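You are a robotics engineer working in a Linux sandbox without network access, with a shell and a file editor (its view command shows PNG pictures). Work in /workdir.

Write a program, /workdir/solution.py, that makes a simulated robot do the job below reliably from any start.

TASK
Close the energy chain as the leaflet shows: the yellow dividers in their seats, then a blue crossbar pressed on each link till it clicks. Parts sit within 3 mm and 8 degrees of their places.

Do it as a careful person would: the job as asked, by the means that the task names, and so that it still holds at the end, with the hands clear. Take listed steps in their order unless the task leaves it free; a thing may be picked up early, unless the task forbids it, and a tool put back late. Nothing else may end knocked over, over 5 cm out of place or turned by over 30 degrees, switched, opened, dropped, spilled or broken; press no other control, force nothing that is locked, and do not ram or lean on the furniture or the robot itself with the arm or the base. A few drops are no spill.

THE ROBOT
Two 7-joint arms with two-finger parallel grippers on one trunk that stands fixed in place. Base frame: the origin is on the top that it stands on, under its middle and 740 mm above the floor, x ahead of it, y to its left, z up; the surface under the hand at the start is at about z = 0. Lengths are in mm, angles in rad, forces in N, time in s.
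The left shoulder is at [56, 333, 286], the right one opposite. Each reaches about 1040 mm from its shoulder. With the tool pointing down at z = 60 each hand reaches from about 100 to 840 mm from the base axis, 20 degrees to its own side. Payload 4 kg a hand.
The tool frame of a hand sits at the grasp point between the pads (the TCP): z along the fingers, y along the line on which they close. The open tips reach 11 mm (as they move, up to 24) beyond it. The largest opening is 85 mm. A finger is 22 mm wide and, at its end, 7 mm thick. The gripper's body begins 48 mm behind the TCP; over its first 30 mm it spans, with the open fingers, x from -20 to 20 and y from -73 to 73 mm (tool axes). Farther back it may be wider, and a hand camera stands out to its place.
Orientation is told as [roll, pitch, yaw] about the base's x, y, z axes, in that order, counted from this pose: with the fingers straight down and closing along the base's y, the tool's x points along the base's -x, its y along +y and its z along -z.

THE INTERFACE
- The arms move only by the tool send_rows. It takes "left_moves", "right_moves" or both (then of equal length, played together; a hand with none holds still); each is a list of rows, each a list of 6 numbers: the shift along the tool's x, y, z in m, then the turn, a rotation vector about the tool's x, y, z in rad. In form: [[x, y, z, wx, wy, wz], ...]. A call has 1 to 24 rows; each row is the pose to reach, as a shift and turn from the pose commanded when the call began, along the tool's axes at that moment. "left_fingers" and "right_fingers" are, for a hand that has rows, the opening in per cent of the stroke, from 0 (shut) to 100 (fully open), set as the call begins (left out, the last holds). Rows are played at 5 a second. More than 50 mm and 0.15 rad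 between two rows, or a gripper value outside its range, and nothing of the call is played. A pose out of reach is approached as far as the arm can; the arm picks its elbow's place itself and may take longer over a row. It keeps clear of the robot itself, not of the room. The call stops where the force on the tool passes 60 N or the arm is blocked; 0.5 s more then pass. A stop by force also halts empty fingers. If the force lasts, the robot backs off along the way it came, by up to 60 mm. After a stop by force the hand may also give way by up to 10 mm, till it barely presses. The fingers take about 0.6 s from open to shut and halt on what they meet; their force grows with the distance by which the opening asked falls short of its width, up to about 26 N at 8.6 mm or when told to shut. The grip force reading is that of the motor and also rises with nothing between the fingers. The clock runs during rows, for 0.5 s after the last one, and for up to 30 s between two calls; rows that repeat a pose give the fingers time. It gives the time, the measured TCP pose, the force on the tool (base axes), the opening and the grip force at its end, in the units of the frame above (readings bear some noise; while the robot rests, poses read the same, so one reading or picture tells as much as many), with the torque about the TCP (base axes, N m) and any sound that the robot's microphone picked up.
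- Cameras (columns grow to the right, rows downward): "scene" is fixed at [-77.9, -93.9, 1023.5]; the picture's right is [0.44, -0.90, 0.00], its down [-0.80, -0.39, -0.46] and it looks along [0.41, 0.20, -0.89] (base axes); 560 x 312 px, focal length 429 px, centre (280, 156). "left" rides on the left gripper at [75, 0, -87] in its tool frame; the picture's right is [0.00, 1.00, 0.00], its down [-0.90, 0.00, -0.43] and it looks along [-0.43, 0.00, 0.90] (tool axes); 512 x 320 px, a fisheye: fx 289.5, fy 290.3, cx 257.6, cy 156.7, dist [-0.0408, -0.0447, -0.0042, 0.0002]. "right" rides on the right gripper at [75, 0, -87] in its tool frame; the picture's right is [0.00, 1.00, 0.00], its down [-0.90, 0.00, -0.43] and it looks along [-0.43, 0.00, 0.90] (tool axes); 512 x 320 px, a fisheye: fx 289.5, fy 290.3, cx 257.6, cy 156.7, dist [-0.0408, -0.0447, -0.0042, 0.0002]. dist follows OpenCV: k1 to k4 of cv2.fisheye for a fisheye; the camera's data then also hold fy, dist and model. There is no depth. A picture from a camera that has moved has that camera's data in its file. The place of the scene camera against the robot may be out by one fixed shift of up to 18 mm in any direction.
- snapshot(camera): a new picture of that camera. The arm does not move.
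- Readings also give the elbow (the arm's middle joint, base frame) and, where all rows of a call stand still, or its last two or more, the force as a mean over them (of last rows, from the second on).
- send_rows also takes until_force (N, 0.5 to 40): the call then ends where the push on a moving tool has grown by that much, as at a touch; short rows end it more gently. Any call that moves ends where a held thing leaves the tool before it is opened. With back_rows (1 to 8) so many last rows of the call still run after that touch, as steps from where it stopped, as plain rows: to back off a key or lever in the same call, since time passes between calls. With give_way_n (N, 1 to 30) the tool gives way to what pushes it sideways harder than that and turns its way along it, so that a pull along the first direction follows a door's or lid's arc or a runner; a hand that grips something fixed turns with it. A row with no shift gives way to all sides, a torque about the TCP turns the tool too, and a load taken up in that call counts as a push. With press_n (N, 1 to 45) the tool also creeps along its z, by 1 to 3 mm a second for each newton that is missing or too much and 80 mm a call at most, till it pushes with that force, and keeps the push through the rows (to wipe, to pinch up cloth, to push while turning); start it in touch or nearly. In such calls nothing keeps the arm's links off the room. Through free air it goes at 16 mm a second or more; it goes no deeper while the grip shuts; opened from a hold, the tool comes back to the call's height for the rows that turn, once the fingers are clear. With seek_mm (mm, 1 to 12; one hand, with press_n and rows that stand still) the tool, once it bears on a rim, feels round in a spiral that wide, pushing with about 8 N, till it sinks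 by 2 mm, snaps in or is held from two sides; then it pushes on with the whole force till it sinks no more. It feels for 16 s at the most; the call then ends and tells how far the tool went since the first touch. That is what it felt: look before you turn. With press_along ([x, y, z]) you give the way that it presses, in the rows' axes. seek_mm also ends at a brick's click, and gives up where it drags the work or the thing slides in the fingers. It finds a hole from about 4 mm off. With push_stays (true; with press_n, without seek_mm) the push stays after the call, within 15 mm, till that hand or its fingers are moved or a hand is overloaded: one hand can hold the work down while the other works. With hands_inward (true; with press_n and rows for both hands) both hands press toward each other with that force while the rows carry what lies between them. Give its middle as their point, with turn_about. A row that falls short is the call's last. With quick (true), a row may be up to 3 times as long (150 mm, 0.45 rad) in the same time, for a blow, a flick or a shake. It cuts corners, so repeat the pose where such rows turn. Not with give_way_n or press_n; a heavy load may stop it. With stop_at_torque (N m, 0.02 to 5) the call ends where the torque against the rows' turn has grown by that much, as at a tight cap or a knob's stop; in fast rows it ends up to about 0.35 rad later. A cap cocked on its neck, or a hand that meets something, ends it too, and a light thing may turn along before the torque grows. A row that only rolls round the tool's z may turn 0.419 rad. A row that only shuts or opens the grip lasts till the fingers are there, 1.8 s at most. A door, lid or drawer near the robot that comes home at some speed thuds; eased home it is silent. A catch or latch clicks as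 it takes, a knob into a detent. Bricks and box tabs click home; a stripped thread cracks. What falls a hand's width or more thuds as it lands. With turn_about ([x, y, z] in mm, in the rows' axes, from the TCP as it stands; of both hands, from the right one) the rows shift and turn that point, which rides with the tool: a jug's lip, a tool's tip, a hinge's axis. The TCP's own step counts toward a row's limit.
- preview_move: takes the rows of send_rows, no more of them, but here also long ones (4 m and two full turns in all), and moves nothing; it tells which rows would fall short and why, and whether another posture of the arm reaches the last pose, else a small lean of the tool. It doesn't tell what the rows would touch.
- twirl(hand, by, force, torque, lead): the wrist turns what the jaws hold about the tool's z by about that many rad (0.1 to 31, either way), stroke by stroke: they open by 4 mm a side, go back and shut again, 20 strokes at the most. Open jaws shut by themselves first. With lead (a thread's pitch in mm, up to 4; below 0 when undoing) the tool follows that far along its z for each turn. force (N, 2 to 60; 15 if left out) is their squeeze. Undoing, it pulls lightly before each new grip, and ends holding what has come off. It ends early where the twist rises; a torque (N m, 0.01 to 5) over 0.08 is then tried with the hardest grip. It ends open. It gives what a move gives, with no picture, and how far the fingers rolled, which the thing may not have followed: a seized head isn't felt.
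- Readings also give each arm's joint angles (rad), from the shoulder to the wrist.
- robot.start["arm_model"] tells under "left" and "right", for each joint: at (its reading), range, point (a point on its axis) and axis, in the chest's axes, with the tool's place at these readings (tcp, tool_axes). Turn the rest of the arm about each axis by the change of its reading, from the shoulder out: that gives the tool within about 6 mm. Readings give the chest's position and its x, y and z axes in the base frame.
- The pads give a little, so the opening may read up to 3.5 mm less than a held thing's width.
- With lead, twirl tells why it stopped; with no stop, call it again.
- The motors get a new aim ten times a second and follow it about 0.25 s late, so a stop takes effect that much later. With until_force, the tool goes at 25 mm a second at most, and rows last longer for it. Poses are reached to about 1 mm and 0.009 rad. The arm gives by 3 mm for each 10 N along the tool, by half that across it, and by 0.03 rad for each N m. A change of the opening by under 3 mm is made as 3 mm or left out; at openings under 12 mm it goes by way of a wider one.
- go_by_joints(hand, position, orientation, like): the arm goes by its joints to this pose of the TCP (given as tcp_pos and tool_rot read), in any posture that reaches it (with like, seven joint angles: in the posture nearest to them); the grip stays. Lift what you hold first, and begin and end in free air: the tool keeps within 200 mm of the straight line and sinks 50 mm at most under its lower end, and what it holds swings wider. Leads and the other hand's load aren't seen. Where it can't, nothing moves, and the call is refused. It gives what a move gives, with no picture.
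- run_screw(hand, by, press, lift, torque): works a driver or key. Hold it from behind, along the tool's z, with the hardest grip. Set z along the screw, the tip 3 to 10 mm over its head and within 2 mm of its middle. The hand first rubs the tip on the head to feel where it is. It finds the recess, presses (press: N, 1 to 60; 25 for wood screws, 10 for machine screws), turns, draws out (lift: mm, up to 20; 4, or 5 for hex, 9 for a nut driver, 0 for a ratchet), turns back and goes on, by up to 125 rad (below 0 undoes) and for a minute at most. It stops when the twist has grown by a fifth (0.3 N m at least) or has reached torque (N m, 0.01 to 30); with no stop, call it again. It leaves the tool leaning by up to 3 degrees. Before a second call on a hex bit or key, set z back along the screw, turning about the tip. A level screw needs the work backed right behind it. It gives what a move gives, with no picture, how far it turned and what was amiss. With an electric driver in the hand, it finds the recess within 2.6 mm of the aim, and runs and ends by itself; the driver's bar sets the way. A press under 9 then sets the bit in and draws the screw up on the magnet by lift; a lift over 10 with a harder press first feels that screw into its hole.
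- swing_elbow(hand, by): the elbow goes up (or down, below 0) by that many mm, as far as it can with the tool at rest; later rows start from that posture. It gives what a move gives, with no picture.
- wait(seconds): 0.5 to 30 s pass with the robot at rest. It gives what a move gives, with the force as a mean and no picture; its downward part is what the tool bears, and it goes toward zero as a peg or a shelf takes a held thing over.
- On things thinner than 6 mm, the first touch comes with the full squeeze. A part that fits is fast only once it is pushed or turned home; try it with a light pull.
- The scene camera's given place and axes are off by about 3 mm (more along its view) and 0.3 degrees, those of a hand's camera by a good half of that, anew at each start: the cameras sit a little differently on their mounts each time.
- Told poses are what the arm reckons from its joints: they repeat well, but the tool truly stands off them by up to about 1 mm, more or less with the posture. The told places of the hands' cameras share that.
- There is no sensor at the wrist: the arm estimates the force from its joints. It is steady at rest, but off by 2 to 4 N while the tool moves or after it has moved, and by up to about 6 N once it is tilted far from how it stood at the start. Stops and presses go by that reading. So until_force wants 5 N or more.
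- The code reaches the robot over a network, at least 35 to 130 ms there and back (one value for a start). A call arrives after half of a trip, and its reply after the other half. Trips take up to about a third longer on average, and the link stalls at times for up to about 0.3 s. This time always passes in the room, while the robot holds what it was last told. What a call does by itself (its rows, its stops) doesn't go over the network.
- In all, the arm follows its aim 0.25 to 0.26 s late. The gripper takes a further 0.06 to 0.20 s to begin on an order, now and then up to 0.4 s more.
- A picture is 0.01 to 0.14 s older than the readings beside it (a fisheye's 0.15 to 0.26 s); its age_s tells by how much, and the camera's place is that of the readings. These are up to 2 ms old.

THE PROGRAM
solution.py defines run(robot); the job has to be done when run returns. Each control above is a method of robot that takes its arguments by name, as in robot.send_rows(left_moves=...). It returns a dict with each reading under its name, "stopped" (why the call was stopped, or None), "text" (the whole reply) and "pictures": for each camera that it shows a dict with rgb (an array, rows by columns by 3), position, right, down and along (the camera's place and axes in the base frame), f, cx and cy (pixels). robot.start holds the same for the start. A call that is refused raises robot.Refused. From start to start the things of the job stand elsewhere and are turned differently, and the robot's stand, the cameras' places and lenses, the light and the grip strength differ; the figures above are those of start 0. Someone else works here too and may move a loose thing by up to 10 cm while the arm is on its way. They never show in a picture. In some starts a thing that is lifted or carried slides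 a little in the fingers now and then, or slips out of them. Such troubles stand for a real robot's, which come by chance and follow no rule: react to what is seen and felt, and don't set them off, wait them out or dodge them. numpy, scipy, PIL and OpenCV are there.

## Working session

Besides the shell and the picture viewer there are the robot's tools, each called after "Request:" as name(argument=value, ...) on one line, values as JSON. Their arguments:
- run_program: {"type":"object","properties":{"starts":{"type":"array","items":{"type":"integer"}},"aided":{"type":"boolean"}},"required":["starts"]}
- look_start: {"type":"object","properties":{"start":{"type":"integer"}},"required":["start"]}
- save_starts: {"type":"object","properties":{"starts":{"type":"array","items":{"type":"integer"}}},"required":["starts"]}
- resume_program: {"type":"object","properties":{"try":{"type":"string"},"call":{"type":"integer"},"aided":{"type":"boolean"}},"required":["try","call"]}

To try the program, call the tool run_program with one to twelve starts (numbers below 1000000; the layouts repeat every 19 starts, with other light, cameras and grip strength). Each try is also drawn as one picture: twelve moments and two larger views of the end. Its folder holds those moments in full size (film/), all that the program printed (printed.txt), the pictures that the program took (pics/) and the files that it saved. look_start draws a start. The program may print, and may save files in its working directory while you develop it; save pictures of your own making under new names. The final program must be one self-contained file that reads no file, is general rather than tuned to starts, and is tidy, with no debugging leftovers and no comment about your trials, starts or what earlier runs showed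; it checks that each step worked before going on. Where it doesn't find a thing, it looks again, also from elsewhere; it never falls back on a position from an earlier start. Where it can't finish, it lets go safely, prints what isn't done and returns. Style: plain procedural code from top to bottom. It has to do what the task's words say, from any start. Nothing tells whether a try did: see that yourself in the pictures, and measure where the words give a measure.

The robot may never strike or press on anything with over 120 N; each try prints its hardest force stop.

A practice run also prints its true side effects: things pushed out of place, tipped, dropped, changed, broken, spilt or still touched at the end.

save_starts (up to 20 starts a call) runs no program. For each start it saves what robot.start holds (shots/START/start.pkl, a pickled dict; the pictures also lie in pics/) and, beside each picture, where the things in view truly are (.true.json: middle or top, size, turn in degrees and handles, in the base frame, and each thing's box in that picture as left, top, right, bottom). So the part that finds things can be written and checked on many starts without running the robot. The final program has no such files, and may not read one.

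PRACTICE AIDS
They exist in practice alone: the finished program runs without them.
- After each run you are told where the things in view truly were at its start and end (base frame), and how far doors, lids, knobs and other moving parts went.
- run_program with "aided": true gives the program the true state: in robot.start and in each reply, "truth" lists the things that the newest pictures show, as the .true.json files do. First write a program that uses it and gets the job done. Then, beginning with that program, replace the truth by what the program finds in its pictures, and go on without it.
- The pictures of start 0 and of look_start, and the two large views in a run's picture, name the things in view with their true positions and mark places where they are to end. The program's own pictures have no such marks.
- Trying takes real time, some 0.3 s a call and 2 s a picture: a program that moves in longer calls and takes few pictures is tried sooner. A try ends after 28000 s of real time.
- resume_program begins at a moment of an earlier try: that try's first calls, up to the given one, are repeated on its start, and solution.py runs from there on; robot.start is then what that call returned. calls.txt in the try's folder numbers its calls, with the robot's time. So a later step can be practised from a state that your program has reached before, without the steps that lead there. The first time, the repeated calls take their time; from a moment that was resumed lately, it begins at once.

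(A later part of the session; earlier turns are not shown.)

Request:
run_program(starts=[0,2,4,5,7,8,11,13])

```text
start 0: the program ran to its end; ended at 24 s after 23 calls; force stops 0; side effects: none; picture: runs/006_start0/film.png
truly, at the start (base frame, mm): chain divider middle [458.0, 351.0, 15.0], turned -22.0 degrees; chain divider middle [294.0, -155.0, 15.0], turned -103.0 degrees; chain divider middle [198.0, 303.0, 15.0], turned 158.0 degrees; chain divider middle [564.0, -154.0, 15.0], turned 70.0 degrees; chain divider middle [224.0, 376.0, 15.0], turned -116.0 degrees; chain divider middle [512.0, -143.0, 15.0], turned -134.0 degrees; crossbar middle [119.0, 212.0, 8.0], turned -68.0 degrees; crossbar middle [445.0, 204.0, 8.0], turned -78.0 degrees; crossbar middle [420.0, 32.0, 8.0], turned -159.0 degrees; crossbar middle [149.0, 58.0, 8.0], turned -90.0 degrees; crossbar middle [167.0, 117.0, 8.0], turned 60.0 degrees; crossbar middle [421.0, -104.0, 8.0], turned -17.0 degrees; cone dish middle [375.0, 526.0, 11.0], turned -90.0 degrees; energy chain leaflet middle [629.0, 105.0, 133.0], turned -90.0 degrees; cone dish middle [510.0, 526.0, 11.0], turned -90.0 degrees; tension spring middle [380.0, -255.0, 12.0], turned -90.0 degrees
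truly, at the end (base frame, mm): chain divider middle [458.0, 351.0, 15.0], turned -22.0 degrees; chain divider middle [294.0, -155.0, 15.0], turned -103.0 degrees; chain divider middle [198.0, 303.0, 15.0], turned 158.0 degrees; chain divider middle [564.0, -154.0, 15.0], turned 70.0 degrees; chain divider middle [224.0, 376.0, 15.0], turned -116.0 degrees; chain divider middle [512.0, -143.0, 15.0], turned -134.0 degrees; crossbar middle [119.0, 212.0, 8.0], turned -68.0 degrees; crossbar middle [445.0, 204.0, 8.0], turned -78.0 degrees; crossbar middle [420.0, 32.0, 8.0], turned -159.0 degrees; crossbar middle [149.0, 58.0, 8.0], turned -90.0 degrees; crossbar middle [167.0, 117.0, 8.0], turned 60.0 degrees; crossbar middle [421.0, -104.0, 8.0], turned -17.0 degrees; thread guide bar middle [220.0, 818.0, 18.0], turned -90.0 degrees; bar rest middle [220.0, 818.0, 7.0], turned -90.0 degrees; tension spring middle [380.0, -255.0, 12.0], turned -90.0 degrees; tension spring middle [435.0, -255.0, 12.0], turned -90.0 degrees
left 520 0 True [215.3  519.9  313.2    0.     0.     3.14] [-2.044, -0.23, -0.894, 1.946, -0.185, 1.344, 1.208] 9.3
left 520 0.55 True [271.1  521.1  286.9   -0.     0.55   3.14] [-1.967, -0.215, -0.51, 2.238, -0.723, 1.14, 1.792] 11.2
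right 130 0 True [390.  129.6 311.8  -0.    0.   -0. ] [0.867, 0.654, -0.182, 0.923, 0.112, 1.576, 2.129] 18.1
right 130 0.55 True [334.1  129.5  287.1    0.     0.55   0.  ] [0.703, 0.88, -0.326, 0.738, -0.201, 1.871, 2.157] 20.1
right -90 0.55 True [333.5  -89.9  286.    -0.     0.55  -0.  ] [0.298, 0.525, -0.333, 1.403, -0.147, 1.691, 2.529] 22.2
right -90 0 True [390.3 -89.2 314.5  -0.    0.    0. ] [0.382, 0.267, -0.323, 1.539, 0.086, 1.353, 2.428] 24.1

start 2: the program ran to its end; ended at 26 s after 23 calls; force stops 0; side effects: none; picture: runs/006_start2/film.png
truly, at the start (base frame, mm): chain divider middle [548.0, 529.0, 15.0], turned 10.0 degrees; chain divider middle [366.0, -71.0, 15.0], turned 86.0 degrees; chain divider middle [514.0, 487.0, 15.0], turned -84.0 degrees; chain divider middle [212.0, -32.0, 15.0], turned -149.0 degrees; chain divider middle [410.0, 362.0, 15.0], turned -174.0 degrees; chain divider middle [419.0, 69.0, 15.0], turned 98.0 degrees; crossbar middle [411.0, 450.0, 8.0], turned 170.0 degrees; crossbar middle [96.0, 460.0, 8.0], turned 175.0 degrees; crossbar middle [195.0, 365.0, 8.0], turned -116.0 degrees; crossbar middle [342.0, 543.0, 8.0], turned -163.0 degrees; crossbar middle [119.0, 180.0, 8.0], turned 9.0 degrees; crossbar middle [191.0, 193.0, 8.0], turned 25.0 degrees; tension spring middle [380.0, -105.0, 12.0], turned -90.0 degrees; energy chain leaflet middle [591.0, 219.0, 133.0], turned -85.0 degrees; tension spring middle [435.0, -105.0, 12.0], turned -90.0 degrees; spacer bush middle [310.0, -105.0, 8.0], turned -90.0 degrees
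truly, at the end (base frame, mm): chain divider middle [548.0, 529.0, 15.0], turned 10.0 degrees; chain divider middle [366.0, -71.0, 15.0], turned 86.0 degrees; chain divider middle [514.0, 487.0, 15.0], turned -84.0 degrees; chain divider middle [212.0, -32.0, 15.0], turned -149.0 degrees; chain divider middle [410.0, 362.0, 15.0], turned -174.0 degrees; chain divider middle [419.0, 69.0, 15.0], turned 98.0 degrees; crossbar middle [411.0, 450.0, 8.0], turned 170.0 degrees; crossbar middle [96.0, 460.0, 8.0], turned 175.0 degrees; crossbar middle [195.0, 365.0, 8.0], turned -116.0 degrees; crossbar middle [342.0, 543.0, 8.0], turned -163.0 degrees; crossbar middle [119.0, 180.0, 8.0], turned 9.0 degrees; crossbar middle [191.0, 193.0, 8.0], turned 25.0 degrees; tension spring middle [380.0, -105.0, 12.0], turned -90.0 degrees; tension spring middle [435.0, -105.0, 12.0], turned -90.0 degrees; tension spring middle [380.0, -160.0, 12.0], turned -90.0 degrees; tension spring middle [435.0, -160.0, 12.0], turned -90.0 degrees
left 520 0 True [214.7  520.2  313.3    0.     0.     3.15] [0.44, -0.374, 0.951, 1.99, 0.307, 1.382, 0.41] 9.9
left 520 0.55 True [271.8  520.   287.1   -0.     0.54   3.14] [0.361, -0.688, 0.922, 2.276, 0.34, 0.848, 0.401] 11.9
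right 130 0 True [391.8 130.2 312.4   0.   -0.    0. ] [0.942, 0.644, -0.005, 0.929, 0.007, 1.569, 2.194] 19.0
right 130 0.55 True [334.   130.3  287.7    0.     0.55   0.  ] [0.771, 0.869, -0.12, 0.728, -0.339, 1.904, 2.224] 21.0
right -90 0.55 True [332.1  -90.6  287.     0.     0.55   0.  ] [0.433, 0.499, -0.108, 1.415, -0.225, 1.707, 2.625] 23.3
right -90 0 True [390.2 -89.  312.7   0.    0.   -0. ] [0.55, 0.25, -0.099, 1.553, 0.023, 1.339, 2.485] 25.3

start 4: the program ran to its end; ended at 13 s after 25 calls; force stops 0; side effects: none; picture: runs/006_start4/film.png
truly, at the start (base frame, mm): chain divider middle [143.0, 314.0, 15.0], turned -61.0 degrees; chain divider middle [410.0, 176.0, 15.0], turned 61.0 degrees; chain divider middle [410.0, 607.0, 15.0], turned -37.0 degrees; chain divider middle [415.0, 249.0, 15.0], turned -151.0 degrees; chain divider middle [180.0, 612.0, 15.0], turned -115.0 degrees; chain divider middle [346.0, 26.0, 15.0], turned 50.0 degrees; crossbar middle [113.0, 545.0, 8.0], turned 116.0 degrees; crossbar middle [468.0, 397.0, 8.0], turned 11.0 degrees; crossbar middle [190.0, 487.0, 8.0], turned -169.0 degrees; crossbar middle [465.0, 303.0, 8.0], turned -82.0 degrees; crossbar middle [97.0, 226.0, 8.0], turned -94.0 degrees; crossbar middle [407.0, 62.0, 8.0], turned 165.0 degrees; tension spring middle [380.0, -5.0, 12.0], turned -90.0 degrees; tension spring middle [435.0, -5.0, 12.0], turned -90.0 degrees; tension spring middle [380.0, -60.0, 12.0], turned -90.0 degrees; spacer bush middle [310.0, -5.0, 8.0], turned -90.0 degrees
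truly, at the end (base frame, mm): chain divider middle [143.0, 314.0, 15.0], turned -61.0 degrees; chain divider middle [410.0, 176.0, 15.0], turned 61.0 degrees; chain divider middle [410.0, 607.0, 15.0], turned -37.0 degrees; chain divider middle [415.0, 249.0, 15.0], turned -151.0 degrees; chain divider middle [180.0, 612.0, 15.0], turned -115.0 degrees; chain divider middle [346.0, 26.0, 15.0], turned 50.0 degrees; crossbar middle [113.0, 545.0, 8.0], turned 116.0 degrees; crossbar middle [468.0, 397.0, 8.0], turned 11.0 degrees; crossbar middle [190.0, 487.0, 8.0], turned -169.0 degrees; crossbar middle [465.0, 303.0, 8.0], turned -82.0 degrees; crossbar middle [97.0, 226.0, 8.0], turned -94.0 degrees; crossbar middle [407.0, 62.0, 8.0], turned 165.0 degrees; steel tension disc middle [403.0, -159.0, 38.0], turned -90.0 degrees; brass tension disc middle [467.0, -159.0, 38.0], turned -90.0 degrees; tension spring middle [380.0, -60.0, 12.0], turned -90.0 degrees; tension spring middle [435.0, -60.0, 12.0], turned -90.0 degrees
left 520 0 False [391.   596.6  349.9    0.     0.     6.29] [-0.394, 0.274, 0.394, 1.414, -0.105, 1.475, -2.356] 3.0
left 520 0.55 False [391.   596.6  349.9    0.     0.     6.29] [-0.394, 0.274, 0.394, 1.414, -0.105, 1.475, -2.356] 3.0
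right 130 0 True [389.1 131.  311.8   0.   -0.    0. ] [0.925, 0.642, -0.056, 0.934, 0.037, 1.564, 2.176] 7.4
right 130 0.55 True [333.2  130.4  287.4    0.     0.55  -0.  ] [0.742, 0.869, -0.208, 0.742, -0.281, 1.881, 2.194] 9.2
right -90 0.55 True [333.5  -90.6  286.8   -0.     0.55   0.  ] [0.403, 0.504, -0.161, 1.41, -0.202, 1.703, 2.604] 11.3
right -90 0 True [390.7 -89.8 313.8  -0.    0.   -0. ] [0.51, 0.257, -0.15, 1.541, 0.038, 1.353, 2.475] 13.2

start 5: the program ran to its end; ended at 25 s after 23 calls; force stops 0; side effects: none; picture: runs/006_start5/film.png
truly, at the start (base frame, mm): chain divider middle [92.0, 256.0, 15.0], turned 137.0 degrees; chain divider middle [101.0, 3.0, 15.0], turned -5.0 degrees; chain divider middle [144.0, 34.0, 15.0], turned 106.0 degrees; chain divider middle [238.0, -152.0, 15.0], turned 73.0 degrees; chain divider middle [410.0, 201.0, 15.0], turned 1.0 degrees; chain divider middle [456.0, 74.0, 15.0], turned 28.0 degrees; crossbar middle [400.0, 253.0, 8.0], turned -87.0 degrees; crossbar middle [100.0, 110.0, 8.0], turned -116.0 degrees; crossbar middle [397.0, 142.0, 8.0], turned 89.0 degrees; crossbar middle [301.0, 359.0, 8.0], turned -144.0 degrees; crossbar middle [394.0, 308.0, 8.0], turned -83.0 degrees; crossbar middle [387.0, 50.0, 8.0], turned -40.0 degrees; thumb nut middle [425.0, 633.0, 10.0], turned -90.0 degrees; cone dish middle [460.0, 526.0, 11.0], turned -90.0 degrees; energy chain leaflet middle [579.0, 105.0, 133.0], turned -90.0 degrees; cone dish middle [325.0, 526.0, 11.0], turned -90.0 degrees
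truly, at the end (base frame, mm): chain divider middle [92.0, 256.0, 15.0], turned 137.0 degrees; chain divider middle [101.0, 3.0, 15.0], turned -5.0 degrees; chain divider middle [144.0, 34.0, 15.0], turned 106.0 degrees; chain divider middle [238.0, -152.0, 15.0], turned 73.0 degrees; chain divider middle [410.0, 201.0, 15.0], turned 1.0 degrees; chain divider middle [456.0, 74.0, 15.0], turned 28.0 degrees; crossbar middle [400.0, 253.0, 8.0], turned -87.0 degrees; crossbar middle [100.0, 110.0, 8.0], turned -116.0 degrees; crossbar middle [397.0, 142.0, 8.0], turned 89.0 degrees; crossbar middle [301.0, 359.0, 8.0], turned -144.0 degrees; crossbar middle [394.0, 308.0, 8.0], turned -83.0 degrees; crossbar middle [387.0, 50.0, 8.0], turned -40.0 degrees; thread guide bar middle [170.0, 818.0, 18.0], turned -90.0 degrees; bar rest middle [170.0, 818.0, 7.0], turned -90.0 degrees; tension spring middle [385.0, -255.0, 12.0], turned -90.0 degrees; tension spring middle [330.0, -255.0, 12.0], turned -90.0 degrees
left 520 0 True [215.   519.4  312.8   -0.    -0.     3.15] [-0.504, -0.161, 0.319, 1.979, 0.054, 1.314, 0.801] 9.5
left 520 0.55 True [271.9  519.6  286.1    0.     0.55   3.14] [-0.492, -0.276, 0.634, 2.272, -0.426, 0.892, 1.363] 11.4
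right 130 0 True [391.3 130.  313.3  -0.    0.   -0. ] [0.929, 0.646, -0.038, 0.923, 0.024, 1.574, 2.18] 18.4
right 130 0.55 True [333.8  129.   287.5    0.     0.55   0.  ] [0.744, 0.866, -0.194, 0.742, -0.291, 1.883, 2.204] 20.4
right -90 0.55 True [333.3  -89.7  286.8    0.     0.55   0.  ] [0.412, 0.504, -0.143, 1.412, -0.213, 1.703, 2.609] 22.5
right -90 0 True [389.8 -89.3 312.9  -0.    0.    0. ] [0.525, 0.253, -0.136, 1.548, 0.037, 1.346, 2.477] 24.4

start 7: the program ran to its end; ended at 24 s after 23 calls; force stops 0; side effects: none; picture: runs/006_start7/film.png
truly, at the start (base frame, mm): chain divider middle [92.0, 685.0, 15.0], turned 0.0 degrees; chain divider middle [124.0, 438.0, 15.0], turned 62.0 degrees; chain divider middle [303.0, 719.0, 15.0], turned 149.0 degrees; chain divider middle [325.0, 199.0, 15.0], turned 108.0 degrees; chain divider middle [114.0, 611.0, 15.0], turned -67.0 degrees; chain divider middle [164.0, 149.0, 15.0], turned -38.0 degrees; crossbar middle [530.0, 714.0, 8.0], turned 77.0 degrees; crossbar middle [416.0, 684.0, 8.0], turned 68.0 degrees; crossbar middle [446.0, 525.0, 8.0], turned -74.0 degrees; crossbar middle [167.0, 529.0, 8.0], turned 109.0 degrees; crossbar middle [483.0, 183.0, 8.0], turned 32.0 degrees; crossbar middle [455.0, 430.0, 8.0], turned 114.0 degrees; steel tension disc middle [403.0, -59.0, 38.0], turned -90.0 degrees; brass tension disc middle [467.0, -59.0, 38.0], turned -90.0 degrees; steel tension disc middle [403.0, -123.0, 38.0], turned -90.0 degrees; tension spring middle [380.0, 40.0, 12.0], turned -90.0 degrees
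truly, at the end (base frame, mm): chain divider middle [92.0, 685.0, 15.0], turned 0.0 degrees; chain divider middle [124.0, 438.0, 15.0], turned 62.0 degrees; chain divider middle [303.0, 719.0, 15.0], turned 149.0 degrees; chain divider middle [325.0, 199.0, 15.0], turned 108.0 degrees; chain divider middle [114.0, 611.0, 15.0], turned -67.0 degrees; chain divider middle [164.0, 149.0, 15.0], turned -38.0 degrees; crossbar middle [530.0, 714.0, 8.0], turned 77.0 degrees; crossbar middle [416.0, 684.0, 8.0], turned 68.0 degrees; crossbar middle [446.0, 525.0, 8.0], turned -74.0 degrees; crossbar middle [167.0, 529.0, 8.0], turned 109.0 degrees; crossbar middle [483.0, 183.0, 8.0], turned 32.0 degrees; crossbar middle [455.0, 430.0, 8.0], turned 114.0 degrees; steel tension disc middle [403.0, -59.0, 38.0], turned -90.0 degrees; steel tension disc middle [403.0, -123.0, 38.0], turned -90.0 degrees; brass tension disc middle [467.0, -59.0, 38.0], turned -90.0 degrees; brass tension disc middle [467.0, -123.0, 38.0], turned -90.0 degrees
left 520 0 True [215.   520.1  312.6   -0.     0.     3.14] [-0.965, -0.141, -0.059, 1.97, -0.01, 1.309, 0.911] 9.6
left 520 0.55 True [272.   520.5  286.7    0.     0.55   3.14] [-0.967, -0.208, 0.286, 2.262, -0.571, 0.976, 1.552] 11.5
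right 130 0 True [390.3 130.2 310.2  -0.    0.    0. ] [0.906, 0.648, -0.093, 0.934, 0.058, 1.564, 2.162] 18.5
right 130 0.55 True [333.6  129.6  287.     0.     0.55   0.  ] [0.742, 0.869, -0.208, 0.74, -0.279, 1.883, 2.197] 20.4
right -90 0.55 True [332.7  -90.2  287.9   -0.     0.55  -0.  ] [0.379, 0.508, -0.202, 1.407, -0.19, 1.705, 2.58] 22.5
right -90 0 True [390.2 -89.2 313.3   0.    0.   -0. ] [0.476, 0.257, -0.194, 1.545, 0.047, 1.347, 2.464] 24.4

start 8: the program ran to its end; ended at 24 s after 23 calls; force stops 0; side effects: none; picture: runs/006_start8/film.png
truly, at the start (base frame, mm): chain divider middle [325.0, 316.0, 15.0], turned 138.0 degrees; chain divider middle [345.0, 21.0, 15.0], turned 143.0 degrees; chain divider middle [328.0, 397.0, 15.0], turned 86.0 degrees; chain divider middle [290.0, 192.0, 15.0], turned -101.0 degrees; chain divider middle [276.0, 385.0, 15.0], turned -173.0 degrees; chain divider middle [49.0, -85.0, 15.0], turned -22.0 degrees; crossbar middle [94.0, 158.0, 8.0], turned 116.0 degrees; crossbar middle [54.0, 237.0, 8.0], turned 127.0 degrees; crossbar middle [180.0, 419.0, 8.0], turned 96.0 degrees; crossbar middle [347.0, 129.0, 8.0], turned -78.0 degrees; crossbar middle [356.0, 72.0, 8.0], turned -72.0 degrees; crossbar middle [348.0, -122.0, 8.0], turned 136.0 degrees; energy chain leaflet middle [528.0, 155.0, 133.0], turned -89.0 degrees; cone dish middle [410.0, 576.0, 11.0], turned -90.0 degrees; thumb nut middle [375.0, 683.0, 10.0], turned -90.0 degrees; thumb nut middle [375.0, 743.0, 10.0], turned -90.0 degrees
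truly, at the end (base frame, mm): chain divider middle [325.0, 316.0, 15.0], turned 138.0 degrees; chain divider middle [345.0, 21.0, 15.0], turned 143.0 degrees; chain divider middle [328.0, 397.0, 15.0], turned 86.0 degrees; chain divider middle [290.0, 192.0, 15.0], turned -101.0 degrees; chain divider middle [276.0, 385.0, 15.0], turned -173.0 degrees; chain divider middle [49.0, -85.0, 15.0], turned -22.0 degrees; crossbar middle [94.0, 158.0, 8.0], turned 116.0 degrees; crossbar middle [54.0, 237.0, 8.0], turned 127.0 degrees; crossbar middle [180.0, 419.0, 8.0], turned 96.0 degrees; crossbar middle [347.0, 129.0, 8.0], turned -78.0 degrees; crossbar middle [356.0, 72.0, 8.0], turned -72.0 degrees; crossbar middle [348.0, -122.0, 8.0], turned 136.0 degrees; tension spring middle [335.0, -205.0, 12.0], turned -90.0 degrees; tension spring middle [280.0, -205.0, 12.0], turned -90.0 degrees; thread guide bar middle [120.0, 868.0, 18.0], turned -90.0 degrees; tension spring middle [335.0, -260.0, 12.0], turned -90.0 degrees
left 520 0 True [215.2  520.6  313.7    0.     0.     3.14] [-0.593, -0.15, 0.253, 1.972, 0.037, 1.316, 0.833] 9.6
left 520 0.55 True [271.7  520.   286.4   -0.     0.55   3.13] [-0.611, -0.251, 0.552, 2.267, -0.469, 0.918, 1.424] 11.5
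right 130 0 True [392.5 130.2 314.6   0.    0.   -0. ] [0.899, 0.648, -0.094, 0.918, 0.052, 1.576, 2.164] 18.3
right 130 0.55 True [334.1  130.   286.8   -0.     0.55  -0.  ] [0.731, 0.876, -0.243, 0.733, -0.257, 1.885, 2.178] 20.2
right -90 0.55 True [ 3.333e+02 -9.050e+01  2.862e+02  1.000e-02  5.500e-01  1.000e-02] [0.358, 0.511, -0.23, 1.412, -0.183, 1.695, 2.581] 22.3
right -90 0 True [390.5 -89.2 313.3  -0.   -0.    0. ] [0.461, 0.258, -0.22, 1.545, 0.059, 1.346, 2.456] 24.2

start 11: the program ran to its end; ended at 25 s after 23 calls; force stops 0; side effects: none; picture: runs/006_start11/film.png
truly, at the start (base frame, mm): chain divider middle [199.0, 348.0, 15.0], turned -15.0 degrees; chain divider middle [151.0, -64.0, 15.0], turned 170.0 degrees; chain divider middle [184.0, 451.0, 15.0], turned -19.0 degrees; chain divider middle [419.0, 82.0, 15.0], turned -133.0 degrees; chain divider middle [508.0, 534.0, 15.0], turned 53.0 degrees; chain divider middle [215.0, 94.0, 15.0], turned -79.0 degrees; crossbar middle [460.0, 320.0, 8.0], turned 167.0 degrees; crossbar middle [414.0, 422.0, 8.0], turned 164.0 degrees; crossbar middle [126.0, 466.0, 8.0], turned -154.0 degrees; crossbar middle [467.0, 176.0, 8.0], turned -96.0 degrees; crossbar middle [182.0, 194.0, 8.0], turned -14.0 degrees; crossbar middle [269.0, -52.0, 8.0], turned -117.0 degrees; tension spring middle [380.0, -105.0, 12.0], turned -90.0 degrees; tension spring middle [435.0, -105.0, 12.0], turned -90.0 degrees; spacer bush middle [310.0, -105.0, 8.0], turned -90.0 degrees; cone dish middle [510.0, 676.0, 11.0], turned -90.0 degrees
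truly, at the end (base frame, mm): chain divider middle [199.0, 348.0, 15.0], turned -15.0 degrees; chain divider middle [151.0, -64.0, 15.0], turned 170.0 degrees; chain divider middle [184.0, 451.0, 15.0], turned -19.0 degrees; chain divider middle [419.0, 82.0, 15.0], turned -133.0 degrees; chain divider middle [508.0, 534.0, 15.0], turned 53.0 degrees; chain divider middle [215.0, 94.0, 15.0], turned -79.0 degrees; crossbar middle [460.0, 320.0, 8.0], turned 167.0 degrees; crossbar middle [414.0, 422.0, 8.0], turned 164.0 degrees; crossbar middle [126.0, 466.0, 8.0], turned -154.0 degrees; crossbar middle [467.0, 176.0, 8.0], turned -96.0 degrees; crossbar middle [182.0, 194.0, 8.0], turned -14.0 degrees; crossbar middle [269.0, -52.0, 8.0], turned -117.0 degrees; tension spring middle [380.0, -105.0, 12.0], turned -90.0 degrees; tension spring middle [435.0, -105.0, 12.0], turned -90.0 degrees; tension spring middle [380.0, -160.0, 12.0], turned -90.0 degrees; tension spring middle [435.0, -160.0, 12.0], turned -90.0 degrees
left 520 0 True [ 2.148e+02  5.197e+02  3.131e+02 -0.000e+00 -1.000e-02  3.140e+00] [-0.503, -0.155, 0.316, 1.974, 0.059, 1.319, 0.801] 9.7
left 520 0.55 True [2.720e+02 5.199e+02 2.868e+02 1.000e-02 5.500e-01 3.150e+00] [-0.485, -0.276, 0.646, 2.272, -0.431, 0.895, 1.368] 11.6
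right 130 0 True [391.  130.  313.4  -0.   -0.   -0. ] [0.934, 0.648, -0.031, 0.92, 0.024, 1.578, 2.18] 18.5
right 130 0.55 True [3.332e+02 1.296e+02 2.861e+02 1.000e-02 5.500e-01 1.000e-02] [0.747, 0.866, -0.19, 0.747, -0.293, 1.88, 2.21] 20.5
right -90 0.55 True [333.4  -90.4  287.    -0.     0.55  -0.  ] [0.419, 0.503, -0.133, 1.41, -0.213, 1.707, 2.611] 22.6
right -90 0 True [390.1 -89.  313.5   0.   -0.    0. ] [0.529, 0.25, -0.127, 1.55, 0.031, 1.342, 2.485] 24.5

start 13: the program ran to its end; ended at 24 s after 23 calls; force stops 0; side effects: none; picture: runs/006_start13/film.png
truly, at the start (base frame, mm): chain divider middle [330.0, 309.0, 15.0], turned 115.0 degrees; chain divider middle [188.0, -159.0, 15.0], turned 108.0 degrees; chain divider middle [50.0, 225.0, 15.0], turned -55.0 degrees; chain divider middle [410.0, -73.0, 15.0], turned -108.0 degrees; chain divider middle [113.0, 173.0, 15.0], turned 7.0 degrees; chain divider middle [94.0, 106.0, 15.0], turned -161.0 degrees; crossbar middle [358.0, 368.0, 8.0], turned -83.0 degrees; crossbar middle [217.0, 363.0, 8.0], turned -74.0 degrees; crossbar middle [304.0, 95.0, 8.0], turned 5.0 degrees; crossbar middle [323.0, -144.0, 8.0], turned -15.0 degrees; crossbar middle [346.0, 238.0, 8.0], turned -107.0 degrees; crossbar middle [342.0, -61.0, 8.0], turned 106.0 degrees; energy chain leaflet middle [529.0, 105.0, 133.0], turned -90.0 degrees; tension spring middle [335.0, -255.0, 12.0], turned -90.0 degrees; cone dish middle [410.0, 526.0, 11.0], turned -90.0 degrees; tension spring middle [280.0, -255.0, 12.0], turned -90.0 degrees
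truly, at the end (base frame, mm): chain divider middle [330.0, 309.0, 15.0], turned 115.0 degrees; chain divider middle [188.0, -159.0, 15.0], turned 108.0 degrees; chain divider middle [50.0, 225.0, 15.0], turned -55.0 degrees; chain divider middle [410.0, -73.0, 15.0], turned -108.0 degrees; chain divider middle [113.0, 173.0, 15.0], turned 7.0 degrees; chain divider middle [94.0, 106.0, 15.0], turned -161.0 degrees; crossbar middle [358.0, 368.0, 8.0], turned -83.0 degrees; crossbar middle [217.0, 363.0, 8.0], turned -74.0 degrees; crossbar middle [304.0, 95.0, 8.0], turned 5.0 degrees; crossbar middle [323.0, -144.0, 8.0], turned -15.0 degrees; crossbar middle [346.0, 238.0, 8.0], turned -107.0 degrees; crossbar middle [342.0, -61.0, 8.0], turned 106.0 degrees; energy chain leaflet middle [529.0, 105.0, 133.0], turned -90.0 degrees; thread guide bar middle [120.0, 818.0, 18.0], turned -90.0 degrees; thread stand foot middle [250.0, 818.0, 58.0], turned -90.0 degrees; tension spring middle [335.0, -255.0, 12.0], turned -90.0 degrees
left 520 0 True [215.4  520.   312.8   -0.    -0.     3.15] [-1.957, -0.209, -0.846, 1.948, -0.157, 1.335, 1.152] 9.3
left 520 0.55 True [272.2  519.5  286.8    0.     0.55   3.14] [-1.897, -0.208, -0.461, 2.239, -0.714, 1.129, 1.775] 11.2
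right 130 0 True [391.2 131.  312.2   0.    0.   -0. ] [0.915, 0.648, -0.068, 0.923, 0.04, 1.571, 2.169] 18.1
right 130 0.55 True [333.9  128.9  287.4    0.     0.55   0.  ] [0.737, 0.871, -0.22, 0.738, -0.272, 1.885, 2.192] 20.0
right -90 0.55 True [333.1  -90.2  286.6    0.     0.55   0.  ] [0.391, 0.504, -0.175, 1.412, -0.204, 1.7, 2.599] 22.1
right -90 0 True [ 3.906e+02 -8.930e+01  3.137e+02 -0.000e+00 -0.000e+00  1.000e-02] [0.503, 0.255, -0.168, 1.545, 0.047, 1.346, 2.477] 24.0
```

```bash
cd /workdir; ls runs
```

```text
002_start1
003_start0
004_start0
005_start0
006_start0
006_start11
006_start13
006_start2
006_start4
006_start5
006_start7
006_start8
```

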